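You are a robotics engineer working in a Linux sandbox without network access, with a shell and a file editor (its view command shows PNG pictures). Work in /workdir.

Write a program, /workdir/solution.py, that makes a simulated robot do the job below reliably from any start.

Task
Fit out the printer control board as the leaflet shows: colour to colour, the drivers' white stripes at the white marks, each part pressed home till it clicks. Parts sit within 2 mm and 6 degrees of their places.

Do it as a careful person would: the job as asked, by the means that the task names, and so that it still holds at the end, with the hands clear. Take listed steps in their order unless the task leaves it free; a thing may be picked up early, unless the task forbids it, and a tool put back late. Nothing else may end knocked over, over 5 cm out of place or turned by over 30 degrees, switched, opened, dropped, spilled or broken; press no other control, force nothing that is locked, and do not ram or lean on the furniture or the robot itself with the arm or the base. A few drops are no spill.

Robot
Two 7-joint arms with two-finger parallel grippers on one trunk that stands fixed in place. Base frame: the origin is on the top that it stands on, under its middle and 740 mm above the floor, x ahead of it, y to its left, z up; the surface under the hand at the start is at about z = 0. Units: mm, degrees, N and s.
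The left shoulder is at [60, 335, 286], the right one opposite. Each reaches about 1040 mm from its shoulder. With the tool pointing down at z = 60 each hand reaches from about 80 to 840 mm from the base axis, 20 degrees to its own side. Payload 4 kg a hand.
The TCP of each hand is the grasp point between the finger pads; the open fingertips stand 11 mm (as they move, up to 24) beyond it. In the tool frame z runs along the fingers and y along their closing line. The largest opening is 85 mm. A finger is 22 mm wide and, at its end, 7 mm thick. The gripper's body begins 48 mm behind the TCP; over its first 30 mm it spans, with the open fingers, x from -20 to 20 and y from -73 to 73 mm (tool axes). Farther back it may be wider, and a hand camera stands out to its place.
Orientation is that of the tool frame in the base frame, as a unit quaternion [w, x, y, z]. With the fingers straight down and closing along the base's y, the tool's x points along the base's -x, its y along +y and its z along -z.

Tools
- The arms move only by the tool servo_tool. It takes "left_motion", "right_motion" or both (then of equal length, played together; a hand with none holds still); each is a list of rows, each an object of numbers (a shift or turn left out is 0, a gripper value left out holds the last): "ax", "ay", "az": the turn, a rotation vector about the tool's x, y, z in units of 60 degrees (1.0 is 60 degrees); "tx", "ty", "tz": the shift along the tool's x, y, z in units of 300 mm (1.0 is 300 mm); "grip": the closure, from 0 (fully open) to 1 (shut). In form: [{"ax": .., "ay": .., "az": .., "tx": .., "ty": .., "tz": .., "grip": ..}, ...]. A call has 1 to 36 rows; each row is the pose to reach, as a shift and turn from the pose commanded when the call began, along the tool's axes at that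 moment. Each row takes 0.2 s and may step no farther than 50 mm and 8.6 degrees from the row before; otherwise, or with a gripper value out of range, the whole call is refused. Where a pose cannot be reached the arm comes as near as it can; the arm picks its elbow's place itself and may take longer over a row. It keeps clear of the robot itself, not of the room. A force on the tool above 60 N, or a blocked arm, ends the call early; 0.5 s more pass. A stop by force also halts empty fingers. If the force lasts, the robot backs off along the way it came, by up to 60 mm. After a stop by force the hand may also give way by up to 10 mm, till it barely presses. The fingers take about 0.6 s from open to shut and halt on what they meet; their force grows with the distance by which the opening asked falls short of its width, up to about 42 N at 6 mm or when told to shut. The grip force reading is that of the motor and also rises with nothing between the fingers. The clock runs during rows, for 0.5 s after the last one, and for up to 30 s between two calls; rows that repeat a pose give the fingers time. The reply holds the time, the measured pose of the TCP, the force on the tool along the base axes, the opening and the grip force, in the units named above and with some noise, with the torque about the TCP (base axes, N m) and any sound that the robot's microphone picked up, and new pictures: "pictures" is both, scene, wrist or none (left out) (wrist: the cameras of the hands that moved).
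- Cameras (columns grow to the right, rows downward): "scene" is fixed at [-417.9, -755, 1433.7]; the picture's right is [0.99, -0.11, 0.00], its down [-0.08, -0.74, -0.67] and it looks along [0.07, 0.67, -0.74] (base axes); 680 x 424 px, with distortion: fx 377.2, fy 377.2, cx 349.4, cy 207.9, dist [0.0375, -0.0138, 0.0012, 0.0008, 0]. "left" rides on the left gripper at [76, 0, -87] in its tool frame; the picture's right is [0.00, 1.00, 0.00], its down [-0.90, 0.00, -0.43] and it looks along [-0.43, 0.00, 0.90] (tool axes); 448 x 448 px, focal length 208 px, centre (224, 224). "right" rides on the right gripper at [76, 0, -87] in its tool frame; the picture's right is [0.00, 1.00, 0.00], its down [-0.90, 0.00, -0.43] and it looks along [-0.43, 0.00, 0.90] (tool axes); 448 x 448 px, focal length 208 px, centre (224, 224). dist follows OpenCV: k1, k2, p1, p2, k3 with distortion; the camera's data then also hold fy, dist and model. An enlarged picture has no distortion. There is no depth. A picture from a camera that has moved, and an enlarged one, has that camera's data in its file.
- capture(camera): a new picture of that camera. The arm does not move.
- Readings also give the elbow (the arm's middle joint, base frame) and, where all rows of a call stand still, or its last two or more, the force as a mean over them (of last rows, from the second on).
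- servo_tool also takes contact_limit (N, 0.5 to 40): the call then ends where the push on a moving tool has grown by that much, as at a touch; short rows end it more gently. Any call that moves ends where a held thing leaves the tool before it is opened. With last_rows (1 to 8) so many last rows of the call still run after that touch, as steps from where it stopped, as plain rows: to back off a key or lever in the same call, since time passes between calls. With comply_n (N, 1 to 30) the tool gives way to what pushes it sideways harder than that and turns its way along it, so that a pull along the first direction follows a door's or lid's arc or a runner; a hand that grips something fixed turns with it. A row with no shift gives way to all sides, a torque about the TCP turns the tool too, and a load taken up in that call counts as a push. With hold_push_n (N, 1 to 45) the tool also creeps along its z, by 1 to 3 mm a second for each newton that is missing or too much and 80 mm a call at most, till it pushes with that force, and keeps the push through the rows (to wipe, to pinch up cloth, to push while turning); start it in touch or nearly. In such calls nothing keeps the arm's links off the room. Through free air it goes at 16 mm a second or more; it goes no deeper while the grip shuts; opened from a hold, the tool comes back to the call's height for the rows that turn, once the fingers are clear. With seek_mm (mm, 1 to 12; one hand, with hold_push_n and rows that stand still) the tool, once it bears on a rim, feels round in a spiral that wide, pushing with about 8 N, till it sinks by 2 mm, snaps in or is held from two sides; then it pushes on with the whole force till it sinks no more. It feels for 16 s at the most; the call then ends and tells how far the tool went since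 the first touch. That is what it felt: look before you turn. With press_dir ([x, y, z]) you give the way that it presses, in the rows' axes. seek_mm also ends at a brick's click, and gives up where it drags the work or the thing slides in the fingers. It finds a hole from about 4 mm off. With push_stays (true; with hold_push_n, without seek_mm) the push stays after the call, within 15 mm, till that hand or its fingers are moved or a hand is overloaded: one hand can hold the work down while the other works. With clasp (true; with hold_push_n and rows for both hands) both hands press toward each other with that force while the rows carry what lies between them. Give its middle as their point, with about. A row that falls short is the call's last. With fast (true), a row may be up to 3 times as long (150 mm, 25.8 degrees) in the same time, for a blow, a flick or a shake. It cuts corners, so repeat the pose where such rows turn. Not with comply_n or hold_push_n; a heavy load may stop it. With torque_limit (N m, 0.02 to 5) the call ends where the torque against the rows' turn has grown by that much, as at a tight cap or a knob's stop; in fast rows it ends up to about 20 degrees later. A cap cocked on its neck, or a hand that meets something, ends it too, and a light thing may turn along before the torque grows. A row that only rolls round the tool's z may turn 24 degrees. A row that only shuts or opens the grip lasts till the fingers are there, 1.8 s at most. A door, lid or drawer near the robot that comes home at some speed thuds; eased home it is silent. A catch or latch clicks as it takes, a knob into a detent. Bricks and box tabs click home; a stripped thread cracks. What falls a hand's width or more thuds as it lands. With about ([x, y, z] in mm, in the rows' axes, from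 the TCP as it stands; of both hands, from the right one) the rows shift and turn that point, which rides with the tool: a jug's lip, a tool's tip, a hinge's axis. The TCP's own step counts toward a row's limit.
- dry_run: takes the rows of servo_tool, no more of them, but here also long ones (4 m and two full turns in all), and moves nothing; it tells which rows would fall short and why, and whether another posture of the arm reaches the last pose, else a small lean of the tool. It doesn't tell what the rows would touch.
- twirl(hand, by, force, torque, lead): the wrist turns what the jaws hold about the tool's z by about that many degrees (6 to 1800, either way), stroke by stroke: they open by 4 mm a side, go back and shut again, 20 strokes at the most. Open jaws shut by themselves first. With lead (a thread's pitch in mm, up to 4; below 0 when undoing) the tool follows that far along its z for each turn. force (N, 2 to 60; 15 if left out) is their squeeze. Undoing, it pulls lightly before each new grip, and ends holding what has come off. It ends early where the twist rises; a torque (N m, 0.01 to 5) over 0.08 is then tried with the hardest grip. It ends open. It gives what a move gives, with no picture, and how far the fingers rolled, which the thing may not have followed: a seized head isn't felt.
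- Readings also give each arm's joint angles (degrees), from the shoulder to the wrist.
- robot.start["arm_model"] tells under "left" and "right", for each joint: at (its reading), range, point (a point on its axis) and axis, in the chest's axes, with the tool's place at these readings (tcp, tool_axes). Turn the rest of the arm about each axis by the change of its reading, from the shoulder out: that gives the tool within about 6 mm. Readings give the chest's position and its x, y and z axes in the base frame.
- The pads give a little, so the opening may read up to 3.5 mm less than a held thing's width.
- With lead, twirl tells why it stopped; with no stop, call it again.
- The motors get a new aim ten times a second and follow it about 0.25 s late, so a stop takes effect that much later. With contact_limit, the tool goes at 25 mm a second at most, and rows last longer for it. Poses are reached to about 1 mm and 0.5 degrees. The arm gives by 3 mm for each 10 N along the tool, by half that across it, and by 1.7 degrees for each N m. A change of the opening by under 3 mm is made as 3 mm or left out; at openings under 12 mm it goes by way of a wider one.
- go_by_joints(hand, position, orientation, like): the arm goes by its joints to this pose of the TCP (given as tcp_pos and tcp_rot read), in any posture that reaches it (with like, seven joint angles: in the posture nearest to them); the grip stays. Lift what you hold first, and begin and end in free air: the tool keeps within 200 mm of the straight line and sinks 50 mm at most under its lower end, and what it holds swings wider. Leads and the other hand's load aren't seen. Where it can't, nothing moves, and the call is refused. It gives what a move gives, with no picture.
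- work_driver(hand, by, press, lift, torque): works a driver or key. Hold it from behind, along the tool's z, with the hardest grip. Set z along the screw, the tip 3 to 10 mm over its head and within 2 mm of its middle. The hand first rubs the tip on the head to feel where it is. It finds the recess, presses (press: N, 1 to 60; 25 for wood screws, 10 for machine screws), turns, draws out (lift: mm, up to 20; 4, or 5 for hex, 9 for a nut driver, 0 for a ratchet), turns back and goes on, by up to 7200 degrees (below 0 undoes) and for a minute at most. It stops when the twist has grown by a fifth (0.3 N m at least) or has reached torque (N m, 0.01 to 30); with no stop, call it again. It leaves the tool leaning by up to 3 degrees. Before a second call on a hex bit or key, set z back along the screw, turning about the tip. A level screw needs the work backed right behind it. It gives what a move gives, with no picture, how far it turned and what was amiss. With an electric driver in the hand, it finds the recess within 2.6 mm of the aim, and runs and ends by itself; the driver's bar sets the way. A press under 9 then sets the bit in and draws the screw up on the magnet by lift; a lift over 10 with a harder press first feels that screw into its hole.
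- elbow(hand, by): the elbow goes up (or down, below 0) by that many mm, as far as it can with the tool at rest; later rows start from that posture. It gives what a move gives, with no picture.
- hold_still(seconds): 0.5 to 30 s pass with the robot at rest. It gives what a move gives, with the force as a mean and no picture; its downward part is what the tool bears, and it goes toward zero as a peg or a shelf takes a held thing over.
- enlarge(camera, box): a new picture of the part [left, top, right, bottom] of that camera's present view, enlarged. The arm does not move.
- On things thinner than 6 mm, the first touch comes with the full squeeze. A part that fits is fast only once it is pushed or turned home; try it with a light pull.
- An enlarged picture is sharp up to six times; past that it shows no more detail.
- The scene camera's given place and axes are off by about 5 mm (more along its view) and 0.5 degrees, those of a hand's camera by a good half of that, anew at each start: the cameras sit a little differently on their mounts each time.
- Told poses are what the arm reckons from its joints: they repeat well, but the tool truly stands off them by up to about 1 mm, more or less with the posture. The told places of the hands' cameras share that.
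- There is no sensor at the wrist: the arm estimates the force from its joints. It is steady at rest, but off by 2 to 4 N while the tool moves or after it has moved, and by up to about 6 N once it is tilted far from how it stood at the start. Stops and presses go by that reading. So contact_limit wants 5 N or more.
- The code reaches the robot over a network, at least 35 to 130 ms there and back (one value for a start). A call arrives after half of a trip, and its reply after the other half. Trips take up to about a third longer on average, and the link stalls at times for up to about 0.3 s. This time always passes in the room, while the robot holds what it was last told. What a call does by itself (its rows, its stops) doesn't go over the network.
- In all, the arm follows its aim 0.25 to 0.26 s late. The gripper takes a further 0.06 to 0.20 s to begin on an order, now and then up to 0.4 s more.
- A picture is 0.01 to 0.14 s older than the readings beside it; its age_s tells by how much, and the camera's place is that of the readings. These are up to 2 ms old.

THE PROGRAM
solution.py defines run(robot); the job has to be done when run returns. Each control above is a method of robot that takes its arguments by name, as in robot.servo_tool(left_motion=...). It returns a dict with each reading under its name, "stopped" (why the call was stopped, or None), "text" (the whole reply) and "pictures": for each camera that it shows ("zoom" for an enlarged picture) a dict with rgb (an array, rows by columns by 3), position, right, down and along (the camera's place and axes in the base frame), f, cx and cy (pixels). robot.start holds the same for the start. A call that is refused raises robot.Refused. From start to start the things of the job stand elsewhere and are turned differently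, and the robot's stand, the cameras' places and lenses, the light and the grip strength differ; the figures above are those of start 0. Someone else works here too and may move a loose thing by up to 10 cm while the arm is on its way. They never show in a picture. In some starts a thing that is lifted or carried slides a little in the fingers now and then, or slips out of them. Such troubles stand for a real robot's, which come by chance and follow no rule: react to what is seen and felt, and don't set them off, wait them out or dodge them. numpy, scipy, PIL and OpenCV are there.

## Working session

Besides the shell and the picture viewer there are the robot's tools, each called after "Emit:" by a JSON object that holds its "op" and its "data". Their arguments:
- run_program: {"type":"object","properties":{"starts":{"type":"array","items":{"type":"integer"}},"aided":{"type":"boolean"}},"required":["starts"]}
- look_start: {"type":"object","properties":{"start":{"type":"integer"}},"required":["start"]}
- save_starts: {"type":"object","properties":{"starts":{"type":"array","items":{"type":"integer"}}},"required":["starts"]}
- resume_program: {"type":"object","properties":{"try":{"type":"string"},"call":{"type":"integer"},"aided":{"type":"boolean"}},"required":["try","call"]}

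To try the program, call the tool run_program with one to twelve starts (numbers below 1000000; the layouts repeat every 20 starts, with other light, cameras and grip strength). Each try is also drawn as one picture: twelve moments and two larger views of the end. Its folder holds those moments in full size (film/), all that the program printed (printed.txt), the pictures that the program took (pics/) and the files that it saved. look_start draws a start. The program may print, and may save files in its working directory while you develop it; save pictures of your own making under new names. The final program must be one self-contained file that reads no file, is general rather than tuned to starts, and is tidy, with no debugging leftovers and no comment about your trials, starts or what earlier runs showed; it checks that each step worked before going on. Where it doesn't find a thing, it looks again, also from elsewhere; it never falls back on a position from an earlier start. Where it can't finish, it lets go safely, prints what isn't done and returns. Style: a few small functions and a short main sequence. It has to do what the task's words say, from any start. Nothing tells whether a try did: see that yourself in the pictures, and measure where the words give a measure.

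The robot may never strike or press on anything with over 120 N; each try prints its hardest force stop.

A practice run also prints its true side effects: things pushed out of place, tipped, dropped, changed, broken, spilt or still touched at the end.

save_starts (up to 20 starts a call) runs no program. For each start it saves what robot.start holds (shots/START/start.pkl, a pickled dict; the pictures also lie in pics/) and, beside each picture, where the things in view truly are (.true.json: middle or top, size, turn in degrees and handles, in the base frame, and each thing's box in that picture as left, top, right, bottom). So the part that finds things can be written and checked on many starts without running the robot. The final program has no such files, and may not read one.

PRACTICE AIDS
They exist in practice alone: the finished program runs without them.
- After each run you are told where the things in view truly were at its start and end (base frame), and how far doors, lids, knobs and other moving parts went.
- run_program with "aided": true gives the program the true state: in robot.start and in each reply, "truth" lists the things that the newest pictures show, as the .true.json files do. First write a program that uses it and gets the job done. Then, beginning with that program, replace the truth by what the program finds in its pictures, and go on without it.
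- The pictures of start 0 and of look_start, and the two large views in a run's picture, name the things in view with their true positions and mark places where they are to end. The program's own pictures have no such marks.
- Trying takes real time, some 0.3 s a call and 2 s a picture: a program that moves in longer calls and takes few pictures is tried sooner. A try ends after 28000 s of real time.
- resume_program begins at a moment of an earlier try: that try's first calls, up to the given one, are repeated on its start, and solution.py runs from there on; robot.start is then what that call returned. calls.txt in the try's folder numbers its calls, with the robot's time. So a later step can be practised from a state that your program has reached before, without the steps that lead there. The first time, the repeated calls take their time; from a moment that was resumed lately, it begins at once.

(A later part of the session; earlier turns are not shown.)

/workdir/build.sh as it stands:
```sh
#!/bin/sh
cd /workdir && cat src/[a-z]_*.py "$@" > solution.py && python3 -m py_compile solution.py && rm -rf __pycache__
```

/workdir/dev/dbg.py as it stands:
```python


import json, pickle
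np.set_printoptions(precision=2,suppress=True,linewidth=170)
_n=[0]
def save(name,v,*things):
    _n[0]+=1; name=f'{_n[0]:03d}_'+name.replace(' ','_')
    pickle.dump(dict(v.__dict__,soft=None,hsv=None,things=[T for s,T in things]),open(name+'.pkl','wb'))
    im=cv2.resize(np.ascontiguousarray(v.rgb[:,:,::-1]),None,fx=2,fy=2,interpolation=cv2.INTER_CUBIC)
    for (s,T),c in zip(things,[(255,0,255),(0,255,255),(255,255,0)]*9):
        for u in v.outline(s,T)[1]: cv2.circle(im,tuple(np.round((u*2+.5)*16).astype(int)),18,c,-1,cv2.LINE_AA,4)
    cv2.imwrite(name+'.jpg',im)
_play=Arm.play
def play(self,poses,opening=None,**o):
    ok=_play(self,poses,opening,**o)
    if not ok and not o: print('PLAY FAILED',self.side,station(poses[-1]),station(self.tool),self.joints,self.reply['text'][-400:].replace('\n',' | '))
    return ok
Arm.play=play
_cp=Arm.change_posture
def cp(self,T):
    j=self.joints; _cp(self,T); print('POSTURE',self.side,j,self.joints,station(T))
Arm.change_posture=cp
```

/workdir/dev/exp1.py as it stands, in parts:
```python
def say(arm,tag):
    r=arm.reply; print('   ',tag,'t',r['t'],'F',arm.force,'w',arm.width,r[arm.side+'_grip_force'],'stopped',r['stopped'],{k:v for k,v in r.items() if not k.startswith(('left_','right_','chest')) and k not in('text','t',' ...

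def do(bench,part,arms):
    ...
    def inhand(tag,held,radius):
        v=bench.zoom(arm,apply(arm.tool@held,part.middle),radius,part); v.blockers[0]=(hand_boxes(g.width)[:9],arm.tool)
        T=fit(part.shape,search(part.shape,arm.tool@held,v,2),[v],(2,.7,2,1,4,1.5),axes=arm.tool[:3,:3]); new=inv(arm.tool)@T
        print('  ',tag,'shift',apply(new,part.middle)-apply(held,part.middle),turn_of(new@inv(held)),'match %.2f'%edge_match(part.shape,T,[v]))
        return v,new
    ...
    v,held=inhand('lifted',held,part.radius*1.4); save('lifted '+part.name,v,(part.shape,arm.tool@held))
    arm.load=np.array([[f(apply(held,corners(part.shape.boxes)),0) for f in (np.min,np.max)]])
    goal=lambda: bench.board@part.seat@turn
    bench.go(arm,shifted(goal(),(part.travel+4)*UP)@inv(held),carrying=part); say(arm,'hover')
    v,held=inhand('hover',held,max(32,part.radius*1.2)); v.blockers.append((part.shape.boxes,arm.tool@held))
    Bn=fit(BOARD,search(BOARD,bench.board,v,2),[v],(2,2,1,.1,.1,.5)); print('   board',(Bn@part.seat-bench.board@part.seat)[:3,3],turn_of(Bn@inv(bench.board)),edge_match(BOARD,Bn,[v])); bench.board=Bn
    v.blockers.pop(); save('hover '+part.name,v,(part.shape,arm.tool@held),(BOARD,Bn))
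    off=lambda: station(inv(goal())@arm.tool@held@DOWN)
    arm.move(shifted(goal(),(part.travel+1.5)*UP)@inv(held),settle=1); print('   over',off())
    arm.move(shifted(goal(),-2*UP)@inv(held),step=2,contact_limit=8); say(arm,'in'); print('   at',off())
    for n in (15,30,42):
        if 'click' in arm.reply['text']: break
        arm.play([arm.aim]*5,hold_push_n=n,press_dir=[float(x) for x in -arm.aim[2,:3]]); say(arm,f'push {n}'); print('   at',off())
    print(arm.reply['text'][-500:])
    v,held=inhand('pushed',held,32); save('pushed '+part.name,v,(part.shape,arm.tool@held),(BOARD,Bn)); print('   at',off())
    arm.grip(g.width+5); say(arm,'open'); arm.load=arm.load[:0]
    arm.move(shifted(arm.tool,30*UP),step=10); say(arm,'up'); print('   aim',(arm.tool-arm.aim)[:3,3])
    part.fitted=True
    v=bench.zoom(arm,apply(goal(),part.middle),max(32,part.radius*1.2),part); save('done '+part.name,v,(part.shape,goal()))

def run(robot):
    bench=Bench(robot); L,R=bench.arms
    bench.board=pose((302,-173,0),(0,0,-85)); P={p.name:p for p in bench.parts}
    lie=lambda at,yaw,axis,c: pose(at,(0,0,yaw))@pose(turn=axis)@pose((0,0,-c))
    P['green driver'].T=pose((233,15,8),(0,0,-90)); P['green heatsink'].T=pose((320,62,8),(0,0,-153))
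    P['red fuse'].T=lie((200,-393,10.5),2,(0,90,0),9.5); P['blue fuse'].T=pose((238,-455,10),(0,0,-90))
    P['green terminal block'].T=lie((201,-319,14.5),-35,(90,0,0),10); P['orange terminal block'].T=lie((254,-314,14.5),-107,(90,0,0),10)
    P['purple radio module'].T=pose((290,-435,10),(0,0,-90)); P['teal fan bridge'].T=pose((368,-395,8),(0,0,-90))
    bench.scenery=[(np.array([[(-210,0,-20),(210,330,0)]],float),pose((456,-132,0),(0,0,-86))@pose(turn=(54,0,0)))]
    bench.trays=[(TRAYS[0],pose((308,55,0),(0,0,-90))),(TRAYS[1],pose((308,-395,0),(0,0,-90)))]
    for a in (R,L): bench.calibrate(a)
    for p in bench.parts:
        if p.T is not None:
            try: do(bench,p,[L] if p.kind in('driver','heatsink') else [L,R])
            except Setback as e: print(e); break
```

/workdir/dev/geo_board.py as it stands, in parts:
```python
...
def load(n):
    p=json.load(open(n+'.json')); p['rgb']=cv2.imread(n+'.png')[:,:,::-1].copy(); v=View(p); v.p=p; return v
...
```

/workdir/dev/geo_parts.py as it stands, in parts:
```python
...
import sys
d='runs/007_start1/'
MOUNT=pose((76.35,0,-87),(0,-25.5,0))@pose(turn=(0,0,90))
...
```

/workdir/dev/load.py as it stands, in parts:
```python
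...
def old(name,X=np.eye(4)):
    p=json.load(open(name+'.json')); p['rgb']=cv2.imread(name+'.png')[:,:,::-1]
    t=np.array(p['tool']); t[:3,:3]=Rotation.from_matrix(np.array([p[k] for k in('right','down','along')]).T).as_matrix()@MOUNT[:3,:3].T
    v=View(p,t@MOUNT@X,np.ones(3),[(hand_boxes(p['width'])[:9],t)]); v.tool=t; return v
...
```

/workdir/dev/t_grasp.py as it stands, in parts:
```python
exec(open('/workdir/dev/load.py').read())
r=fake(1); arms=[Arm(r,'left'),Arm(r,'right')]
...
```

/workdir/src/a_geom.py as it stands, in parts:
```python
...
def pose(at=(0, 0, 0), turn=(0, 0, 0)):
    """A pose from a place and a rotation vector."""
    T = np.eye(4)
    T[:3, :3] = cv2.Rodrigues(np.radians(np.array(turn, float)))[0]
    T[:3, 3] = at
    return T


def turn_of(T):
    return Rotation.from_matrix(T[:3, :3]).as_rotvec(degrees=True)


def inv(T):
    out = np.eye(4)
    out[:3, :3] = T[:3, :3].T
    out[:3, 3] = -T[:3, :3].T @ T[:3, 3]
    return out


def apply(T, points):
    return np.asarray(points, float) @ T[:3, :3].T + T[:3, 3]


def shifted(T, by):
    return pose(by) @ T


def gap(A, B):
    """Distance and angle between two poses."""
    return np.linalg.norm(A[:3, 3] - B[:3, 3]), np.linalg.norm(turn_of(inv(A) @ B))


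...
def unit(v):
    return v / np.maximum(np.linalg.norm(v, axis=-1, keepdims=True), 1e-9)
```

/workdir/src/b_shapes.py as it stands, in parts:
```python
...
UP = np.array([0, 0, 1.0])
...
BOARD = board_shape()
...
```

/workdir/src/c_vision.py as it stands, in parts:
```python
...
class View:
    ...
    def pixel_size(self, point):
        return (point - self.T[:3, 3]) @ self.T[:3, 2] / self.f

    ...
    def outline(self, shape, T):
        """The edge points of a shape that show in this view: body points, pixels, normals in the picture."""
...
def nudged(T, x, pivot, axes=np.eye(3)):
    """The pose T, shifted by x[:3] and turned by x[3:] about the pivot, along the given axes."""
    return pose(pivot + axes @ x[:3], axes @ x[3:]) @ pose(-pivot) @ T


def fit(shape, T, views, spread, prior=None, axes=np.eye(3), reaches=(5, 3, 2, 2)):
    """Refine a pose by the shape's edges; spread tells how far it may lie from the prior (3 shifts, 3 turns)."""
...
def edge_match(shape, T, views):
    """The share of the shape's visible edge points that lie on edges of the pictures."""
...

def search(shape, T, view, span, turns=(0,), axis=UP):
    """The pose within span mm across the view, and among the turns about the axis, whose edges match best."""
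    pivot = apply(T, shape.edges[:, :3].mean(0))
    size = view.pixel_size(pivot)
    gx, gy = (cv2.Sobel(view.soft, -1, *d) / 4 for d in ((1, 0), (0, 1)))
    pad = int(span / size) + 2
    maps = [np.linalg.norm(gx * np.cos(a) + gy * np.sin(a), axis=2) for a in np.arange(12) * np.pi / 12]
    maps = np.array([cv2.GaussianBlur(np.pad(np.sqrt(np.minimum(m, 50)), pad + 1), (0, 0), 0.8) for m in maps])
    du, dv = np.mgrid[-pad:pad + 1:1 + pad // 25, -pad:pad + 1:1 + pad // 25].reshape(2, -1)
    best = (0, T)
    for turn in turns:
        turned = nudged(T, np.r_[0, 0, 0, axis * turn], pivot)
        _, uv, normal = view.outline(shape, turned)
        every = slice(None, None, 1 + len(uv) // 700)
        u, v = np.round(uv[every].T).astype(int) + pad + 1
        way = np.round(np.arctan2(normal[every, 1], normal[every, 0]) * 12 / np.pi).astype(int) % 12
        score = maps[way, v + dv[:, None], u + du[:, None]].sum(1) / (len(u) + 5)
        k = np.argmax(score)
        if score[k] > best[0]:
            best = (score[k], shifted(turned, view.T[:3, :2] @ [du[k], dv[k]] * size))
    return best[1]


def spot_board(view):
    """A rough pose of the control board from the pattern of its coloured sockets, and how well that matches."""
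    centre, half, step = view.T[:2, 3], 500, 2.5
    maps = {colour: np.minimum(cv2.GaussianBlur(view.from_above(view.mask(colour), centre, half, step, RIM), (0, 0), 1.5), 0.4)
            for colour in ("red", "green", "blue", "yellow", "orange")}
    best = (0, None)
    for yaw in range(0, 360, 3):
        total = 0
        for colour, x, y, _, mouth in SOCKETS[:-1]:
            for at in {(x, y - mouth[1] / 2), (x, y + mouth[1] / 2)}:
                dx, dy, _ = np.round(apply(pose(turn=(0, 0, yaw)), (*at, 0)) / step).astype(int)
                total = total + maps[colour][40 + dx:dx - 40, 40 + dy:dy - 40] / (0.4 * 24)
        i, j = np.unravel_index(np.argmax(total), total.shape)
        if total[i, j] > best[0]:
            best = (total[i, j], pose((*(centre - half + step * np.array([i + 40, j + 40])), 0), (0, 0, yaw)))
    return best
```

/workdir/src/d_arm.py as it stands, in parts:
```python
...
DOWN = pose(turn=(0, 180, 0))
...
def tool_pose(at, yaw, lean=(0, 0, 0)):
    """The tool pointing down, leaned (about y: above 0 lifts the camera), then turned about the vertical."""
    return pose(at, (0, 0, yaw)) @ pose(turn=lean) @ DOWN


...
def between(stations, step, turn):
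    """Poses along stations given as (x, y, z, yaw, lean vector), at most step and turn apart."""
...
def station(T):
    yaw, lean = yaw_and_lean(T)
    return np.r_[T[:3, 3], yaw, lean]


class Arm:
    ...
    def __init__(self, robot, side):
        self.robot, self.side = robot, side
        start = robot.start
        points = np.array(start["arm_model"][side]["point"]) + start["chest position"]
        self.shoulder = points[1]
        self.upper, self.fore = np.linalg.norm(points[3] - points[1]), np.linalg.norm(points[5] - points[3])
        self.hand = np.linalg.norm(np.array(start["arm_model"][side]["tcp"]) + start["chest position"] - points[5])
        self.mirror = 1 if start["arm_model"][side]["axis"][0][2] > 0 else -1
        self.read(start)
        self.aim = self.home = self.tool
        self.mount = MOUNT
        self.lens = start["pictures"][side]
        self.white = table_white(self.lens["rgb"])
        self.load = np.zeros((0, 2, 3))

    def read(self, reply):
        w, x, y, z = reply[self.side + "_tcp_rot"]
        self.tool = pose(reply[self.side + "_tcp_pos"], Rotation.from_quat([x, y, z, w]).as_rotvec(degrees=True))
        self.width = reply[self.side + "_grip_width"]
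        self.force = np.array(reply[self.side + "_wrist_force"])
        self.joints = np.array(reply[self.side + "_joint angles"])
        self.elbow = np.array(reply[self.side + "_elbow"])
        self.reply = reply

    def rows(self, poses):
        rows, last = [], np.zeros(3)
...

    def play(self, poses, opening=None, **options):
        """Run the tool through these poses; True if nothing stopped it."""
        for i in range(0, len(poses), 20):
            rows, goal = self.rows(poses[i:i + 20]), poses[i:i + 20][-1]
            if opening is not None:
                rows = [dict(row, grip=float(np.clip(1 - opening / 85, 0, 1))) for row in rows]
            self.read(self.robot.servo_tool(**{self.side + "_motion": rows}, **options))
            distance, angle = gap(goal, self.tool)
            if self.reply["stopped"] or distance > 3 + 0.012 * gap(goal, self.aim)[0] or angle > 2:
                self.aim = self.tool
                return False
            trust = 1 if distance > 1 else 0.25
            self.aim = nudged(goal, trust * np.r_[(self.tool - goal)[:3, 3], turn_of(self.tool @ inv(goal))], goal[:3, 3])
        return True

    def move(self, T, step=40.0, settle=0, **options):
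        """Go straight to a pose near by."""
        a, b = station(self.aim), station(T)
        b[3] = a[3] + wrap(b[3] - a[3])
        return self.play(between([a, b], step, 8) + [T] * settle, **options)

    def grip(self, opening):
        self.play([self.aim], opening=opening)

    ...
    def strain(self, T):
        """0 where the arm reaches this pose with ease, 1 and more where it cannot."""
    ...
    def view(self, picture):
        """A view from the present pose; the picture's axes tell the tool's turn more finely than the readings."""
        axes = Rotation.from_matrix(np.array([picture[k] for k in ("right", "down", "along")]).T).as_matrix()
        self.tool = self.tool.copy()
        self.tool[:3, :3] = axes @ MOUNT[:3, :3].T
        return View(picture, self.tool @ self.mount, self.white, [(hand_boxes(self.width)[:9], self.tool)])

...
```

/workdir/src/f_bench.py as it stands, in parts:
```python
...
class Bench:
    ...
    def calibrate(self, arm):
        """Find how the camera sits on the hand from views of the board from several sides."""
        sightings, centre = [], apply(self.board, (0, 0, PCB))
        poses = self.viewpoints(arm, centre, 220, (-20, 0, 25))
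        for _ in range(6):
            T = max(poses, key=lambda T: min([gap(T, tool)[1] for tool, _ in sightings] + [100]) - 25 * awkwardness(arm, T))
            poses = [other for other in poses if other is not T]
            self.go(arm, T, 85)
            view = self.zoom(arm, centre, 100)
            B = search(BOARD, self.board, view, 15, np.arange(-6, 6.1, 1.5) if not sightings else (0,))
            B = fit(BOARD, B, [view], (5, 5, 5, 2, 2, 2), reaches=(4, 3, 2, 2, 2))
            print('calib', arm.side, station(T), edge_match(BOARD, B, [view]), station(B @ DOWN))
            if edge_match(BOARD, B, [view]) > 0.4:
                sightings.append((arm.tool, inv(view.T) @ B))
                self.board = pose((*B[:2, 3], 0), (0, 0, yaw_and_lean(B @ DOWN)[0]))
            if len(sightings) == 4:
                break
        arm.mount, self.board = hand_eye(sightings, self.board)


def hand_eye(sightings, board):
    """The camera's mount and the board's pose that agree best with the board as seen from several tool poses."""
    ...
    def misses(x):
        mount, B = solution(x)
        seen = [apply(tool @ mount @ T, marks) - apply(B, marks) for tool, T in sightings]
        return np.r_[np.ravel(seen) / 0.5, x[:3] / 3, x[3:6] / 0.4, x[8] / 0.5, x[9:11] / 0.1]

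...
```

View /workdir/dev/m.png

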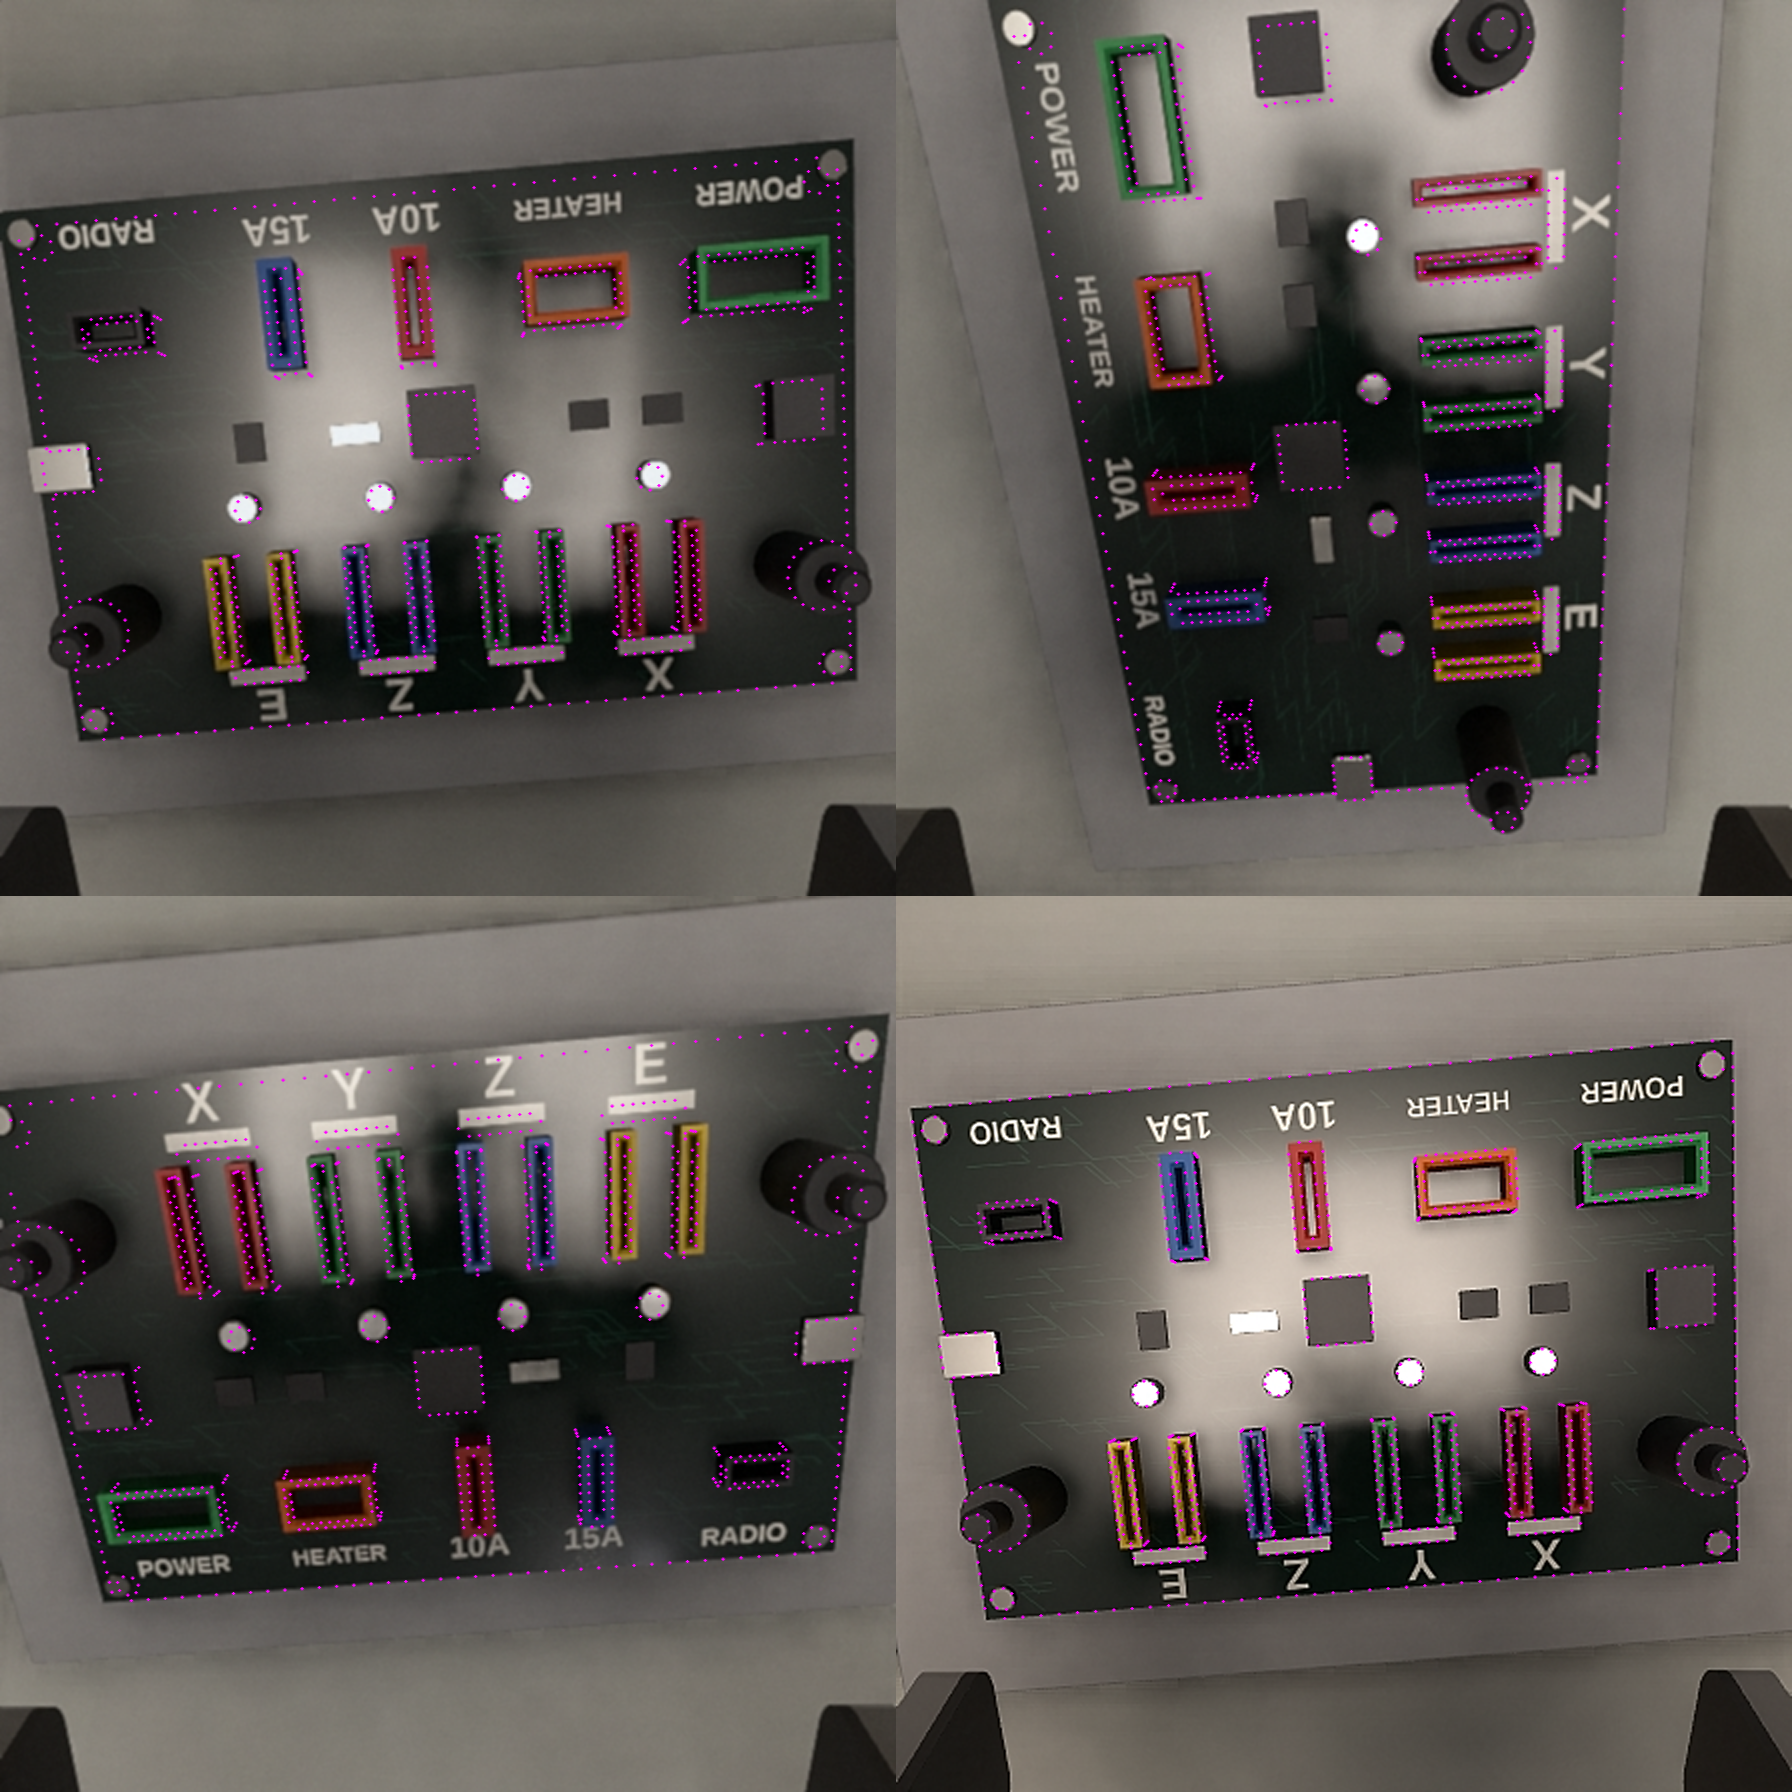

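```bash
cd /workdir && python3 - <<'EOF'
s=open('src/c_vision.py').read()
a=s.index('def search('); b=s.index('def spot_board(')
s=s[:a]+'''def search(shape, T, view, span, turns=(0,), axis=UP, depths=(0,)):
    """The pose whose edges match best: within span mm across the view, among the turns about the axis and the depths."""
    pivot = apply(T, shape.edges[:, :3].mean(0))
    size = view.pixel_size(pivot)
    gx, gy = (cv2.Sobel(view.soft, -1, *d) / 4 for d in ((1, 0), (0, 1)))
    pad = int(span / size) + 2
    maps = [np.linalg.norm(gx * np.cos(a) + gy * np.sin(a), axis=2) for a in np.arange(12) * np.pi / 12]
    maps = np.array([cv2.GaussianBlur(np.pad(np.sqrt(np.minimum(m, 50)), pad + 1), (0, 0), 0.8) for m in maps])
    du, dv = np.mgrid[-pad:pad + 1:1 + pad // 25, -pad:pad + 1:1 + pad // 25].reshape(2, -1)
    best = (0, T)
    for turn, depth in itertools.product(turns, depths):
        tried = nudged(T, np.r_[depth * unit(pivot - view.T[:3, 3]), axis * turn], pivot)
        _, uv, normal = view.outline(shape, tried)
        every = slice(None, None, 1 + len(uv) // 500)
        u, v = np.round(uv[every].T).astype(int) + pad + 1
        way = np.round(np.arctan2(normal[every, 1], normal[every, 0]) * 12 / np.pi).astype(int) % 12
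        score = maps[way, v + dv[:, None], u + du[:, None]].sum(1) / (len(u) + 5)
        k = np.argmax(score)
        if score[k] > best[0]:
            best = (score[k], shifted(tried, view.T[:3, :2] @ [du[k], dv[k]] * size))
    return best[1]


'''+s[b:]
open('src/c_vision.py','w').write(s)
EOF
cat > dev/t1.py <<'EOF'
exec(open('/workdir/dev/load.py').read())
B0=pose((302,-173,0),(0,0,-85)); S=[]
for n in ('Rb0','Rb2','Rb3'):
    v=old('runs/007_start1/'+n); t=time.time()
    B=search(BOARD,B0,v,15,np.arange(-6,6.1,1.5),depths=np.arange(-16,16.1,4)); print(station(B@DOWN),edge_match(BOARD,B,[v]),time.time()-t)
    B=fit(BOARD,B,[v],(5,5,5,2,2,2),reaches=(4,3,2,2,2)); print('  ',station(B@DOWN),edge_match(BOARD,B,[v]))
    S.append((v.tool,inv(v.T)@B))
m,B=hand_eye(S,B0); print(m[:3,3])
EOF
python3 dev/t1.py
```

```text
[ 303.69 -173.54    8.38  -85.     -0.     -0.      0.  ] 0.5119314335638975 1.4007902145385742
   [ 303.52 -173.88    7.71  -85.29    0.17   -0.09    0.  ] 0.7403032374627263
[ 301.71 -171.65    8.07  -85.     -0.     -0.      0.  ] 0.556213409451258 1.2191746234893799
   [ 301.45 -171.67    7.36  -85.33   -0.08   -0.06   -0.  ] 0.7098729329749628
[ 303.95 -172.26    7.76  -85.     -0.     -0.      0.  ] 0.5963693556765085 1.0996100902557373
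   [ 303.7  -172.      7.34  -85.33   -0.07    0.19    0.  ] 0.7299790414431462
hand eye [ 0.58 -1.78  7.32  0.1   0.1   0.04 -0.04  0.55 -0.02  0.01  0.01 -0.32] 0.26281024211495563
[ 74.81   0.58 -79.63]
```

```bash
cd /workdir && python3 - <<'EOF'
s=open('src/d_arm.py').read()
a=s.index('    def play('); b=s.index('    def move(')
s=s[:a]+'''    def send(self, poses, opening=None, **options):
        rows = self.rows(poses)
        if opening is not None:
            rows = [dict(row, grip=float(np.clip(1 - opening / 85, 0, 1))) for row in rows]
        self.read(self.robot.servo_tool(**{self.side + "_motion": rows}, **options))
        self.aim = self.tool if self.reply["stopped"] else poses[-1]

    def play(self, poses, opening=None, **options):
        """Run the tool through these poses in free air; True if nothing stopped it."""
        for i in range(0, len(poses), 20):
            length = gap(self.aim, poses[i:i + 20][-1])[0]
            self.send(poses[i:i + 20], opening, **options)
            distance, angle = gap(self.aim, self.tool)
            error = np.r_[(self.tool - self.aim)[:3, 3], turn_of(self.tool @ inv(self.aim))]
            self.aim = nudged(self.aim, error if distance > 1 or angle > 1 else error / 4, self.aim[:3, 3])
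            if self.reply["stopped"] or distance > 3 + 0.012 * length or angle > 2:
                return False
        return True

'''+s[b:]
s=s.replace("        self.play([self.aim], opening=opening)","        self.send([self.aim], opening)")
s=s.replace("        self.reply = reply\n","        self.reply = reply\n        self.heard += str(reply.get(\"heard\", \"\")) + \" \"\n")
s=s.replace("        self.read(start)\n","        self.heard = \"\"\n        self.read(start)\n")
open('src/d_arm.py','w').write(s)
s=open('src/f_bench.py').read()
s=s.replace("""np.arange(-6, 6.1, 1.5) if not sightings else (0,))""","""np.arange(-6, 6.1, 1.5) if not sightings else (0,), depths=np.arange(-16, 17, 4))""")
s=s.replace("> 0.4:","> 0.5:").replace("x[:3] / 3, x[3:6] / 0.4","x[:3] / [3, 3, 8], x[3:6] / 0.4")
open('src/f_bench.py','w').write(s)
s=open('dev/exp1.py').read()
a=s.index("    for n in (15,30,42):"); b=s.index("    v,held=inhand('pushed'")
s=s[:a]+'''    arm.heard=''
    for k in range(16):
        f=arm.force-rest
        if f[2]>48 or 'snap' in arm.heard: break
        arm.send([shifted(arm.aim,(0.15*f[0],0.15*f[1],-1.5))]*2); print('     push',arm.force-rest,off(),arm.heard.strip())
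    arm.send([shifted(arm.tool,-.5*UP)]*2); print('     relax',arm.force-rest,off(),arm.heard.strip())
'''+s[b:]
s=s.replace("print('   over',off())","print('   over',off()); rest=arm.force")
s=s.replace("arm.move(shifted(goal(),-2*UP)@inv(held),step=2,contact_limit=8)","arm.send(between([station(arm.aim),station(arm.aim)-[0,0,part.travel+1.5,0,0,0,0]],2,8),contact_limit=8)")
s=s.replace("r['stopped'],{k:v for k,v in r.items() if not k.startswith(('left_','right_','chest')) and k not in('text','t','stopped','pictures')})","bool(r['stopped']),r.get('heard'))")
s=s.replace("except Setback as e: print(e); break","except Setback as e: print(e)")
s=s.replace("    for p in bench.parts:\n        if p.T is not None:","""    for a,T in ((L,tool_pose((203.9,-313.8,80),180,(0,15,0))),(L,tool_pose((235,-308,33),-17,(0,-50,0))),(L,tool_pose((300,-600,33),0)),(R,tool_pose((200,-330,33),0)),(R,tool_pose((300,-130,33),0,(0,55,0))),(R,tool_pose((300,-130,33),180,(0,55,0))),(R,tool_pose((250,0,33),0,(0,-55,0)))):
        r=robot.dry_run(**{a.side+'_motion':a.rows([T])}); print('DRY',station(T),a.strain(T),r['text'])
    for p in bench.parts:
        if p.T is not None:""")
s=s.replace("[L] if p.kind in('driver','heatsink') else [L,R]","[L] if p.kind in('driver','heatsink') else [R]")
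open('dev/exp1.py','w').write(s)
EOF
./build.sh dev/dbg.py dev/exp1.py
```

```text
(no output)
```

Emit:
{"op": "run_program", "data": {"starts": [1]}}

```text
start 1: the program ran to its end; ended at 247 s after 220 calls; force stops 0; side effects: none; picture: runs/011_start1/film.png
truly, at the start (base frame, mm): printer control board middle [302.0, -173.0, 25.0], turned -85.0 degrees; red stepper driver middle [233.0, 95.0, 13.0], turned -90.0 degrees; green stepper driver middle [233.0, 15.0, 13.0], turned -90.0 degrees; blue stepper driver middle [283.0, 95.0, 13.0], turned -90.0 degrees; yellow stepper driver middle [283.0, 15.0, 13.0], turned -90.0 degrees; red heat sink middle [375.0, 126.0, 14.0], turned 162.0 degrees; green heat sink middle [320.0, 62.0, 14.0], turned -153.0 degrees; blue heat sink middle [395.0, 55.0, 14.0], turned -164.0 degrees; yellow heat sink middle [353.0, 76.0, 14.0], turned -82.0 degrees; red fuse middle [200.0, -393.0, 11.0], turned -179.0 degrees; blue fuse middle [238.0, -455.0, 19.0], turned -90.0 degrees; green terminal block middle [201.0, -319.0, 15.0], turned -35.0 degrees; orange terminal block middle [254.0, -314.0, 15.0], turned -107.0 degrees; radio module middle [290.0, -435.0, 17.0], turned -90.0 degrees; fan bridge middle [368.0, -395.0, 14.0], turned -90.0 degrees; control board leaflet middle [553.0, -125.0, 133.0], turned -86.0 degrees
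truly, at the end (base frame, mm): printer control board middle [302.0, -173.0, 25.0], turned -85.0 degrees; red stepper driver middle [233.0, 95.0, 13.0], turned -90.0 degrees; green stepper driver middle [270.0, 34.0, 18.0], turned -170.0 degrees; blue stepper driver middle [283.0, 95.0, 13.0], turned -90.0 degrees; yellow stepper driver middle [286.0, 15.0, 13.0], turned -94.0 degrees; red heat sink middle [375.0, 126.0, 14.0], turned 163.0 degrees; green heat sink middle [323.0, -78.0, 14.0], turned 85.0 degrees; blue heat sink middle [396.0, 55.0, 14.0], turned -164.0 degrees; yellow heat sink middle [353.0, 76.0, 14.0], turned -82.0 degrees; red fuse middle [273.0, -179.0, 26.0], turned 95.0 degrees; blue fuse middle [275.0, -205.0, 26.0], turned -85.0 degrees; green terminal block middle [203.0, -316.0, 15.0], turned -37.0 degrees; orange terminal block middle [256.0, -311.0, 15.0], turned -107.0 degrees; radio module middle [277.0, -239.0, 24.0], turned 95.0 degrees; fan bridge middle [330.0, -171.0, 47.0], turned -85.0 degrees; control board leaflet middle [553.0, -125.0, 133.0], turned -86.0 degrees
6  0.  ]
    in t 210.0 F [-1.6 -0.5 -0.5] w 23.9 39.8 stopped True None
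   at [-0.22  0.25  4.48  0.09 -0.21 -0.14 -0.  ]
     push [-3.5  0.9  3.8] [-0.16  0.1   4.49  0.1  -0.28 -0.06  0.  ] 
     push [-1.   0.4  5.9] [-0.18  0.14  4.52  0.09 -0.19  0.18  0.  ] 
     push [-1.4 -0.1  9.9] [-0.18  0.14  4.02  0.17 -0.18  0.19 -0.  ] 
     push [-2.1  0.4 12.2] [-0.09  0.03  3.32  0.17 -0.18  0.19 -0.  ] 
     push [ 0.9  1.6 10.8] [-0.06  0.04  1.44  0.2  -0.33  0.36 -0.  ] 
     push [-0.4 -0.3 13.1] [-0.16  0.13  0.14  0.17 -0.17  0.35 -0.  ] snap
     relax [-0.9  2.3  0.5] [-0.16  0.13  0.14  0.17 -0.17  0.35 -0.  ] snap
   pushed shift [-0.06  0.12 -0.15] [ 0.07 -0.58 -0.3 ] match 0.56
   at [ 0.    0.27  0.26  0.5  -0.1  -0.2   0.  ]
    open t 218.4 F [-0.2  0.9  0.6] w 28.8 0.1 stopped False None
    up t 219.8 F [-1.2  1.9 -1.6] w 28.8 0.0 stopped False None
   aim [0. 0. 0.]
== teal fan bridge right 1 [-0.52  0.   25.56] [ 368.   -396.71   33.51  -90.     -0.      5.      0.  ] [ 329.85 -172.21   66.18  -85.27   -0.01    5.     -0.  ]
pre [-0.46  0.97 -0.27 -0.06  0.   -0.01  0.  ] 0.6549930402418846
    down t 229.8 F [-0.2 -0.7  0.8] w 53.6 0.0 stopped False None
   off [-0.07  0.04 -0.34]
    grip t 231.6 F [ 0.1 -0.8  0.9] w 44.0 39.5 stopped False None
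   closed shift [0.04 0.14 0.33] [-0.   -0.36 -0.01] match 0.63
    lift t 233.1 F [ 0.3 -0.9 -0.6] w 44.0 39.3 stopped False None
   lifted shift [-0.04 -0.01 -0.  ] [ 0.05 -0.34  0.03] match 0.62
    hover t 236.0 F [ 0.7 -1.2  2.5] w 44.0 39.5 stopped False None
   hover shift [ 0.04  0.04 -0.08] [-0.03  0.06  0.08] match 0.57
   board [ 0.6  -0.2  -0.12] [ 0.   -0.    0.01] 0.712148020667714
   over [-0.4  -0.32 11.16  0.05 -0.11  0.01  0.  ]
    in t 239.3 F [ 0.3 -1.9  4. ] w 44.0 39.4 stopped False None
   at [-0.23 -0.02  0.94  0.05 -0.12 -0.32 -0.  ]
     push [-1.8 -1.5  9.8] [-0.19  0.01  0.84 -0.03 -0.05 -0.4  -0.  ] 
     push [-2.3 -0.6 12.8] [-0.15  0.11  0.75  0.05 -0.04 -0.24 -0.  ] 
     push [-1.1 -1.2 18.3] [-0.06 -0.    0.65  0.13 -0.03 -0.24 -0.  ] 
     push [-1.8 -0.8 18.5] [ 0.04 -0.01 -0.35  0.05 -0.04 -0.24 -0.  ] snap
     relax [-2.2 -0.7  4.4] [ 0.04 -0.01 -0.35  0.05 -0.04 -0.24 -0.  ] snap
   pushed shift [-0.64  0.11  0.04] [-0.04  0.12 -0.03] match 0.39
   at [ 0.62  0.09 -0.46  0.21 -0.04 -0.04  0.  ]
    open t 245.6 F [-0.9 -0.2 -0.3] w 49.6 0.0 stopped False None
    up t 246.8 F [-0.3 -0.2 -1.1] w 49.6 0.2 stopped False None
   aim [ 0.   -0.3   0.23]
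```

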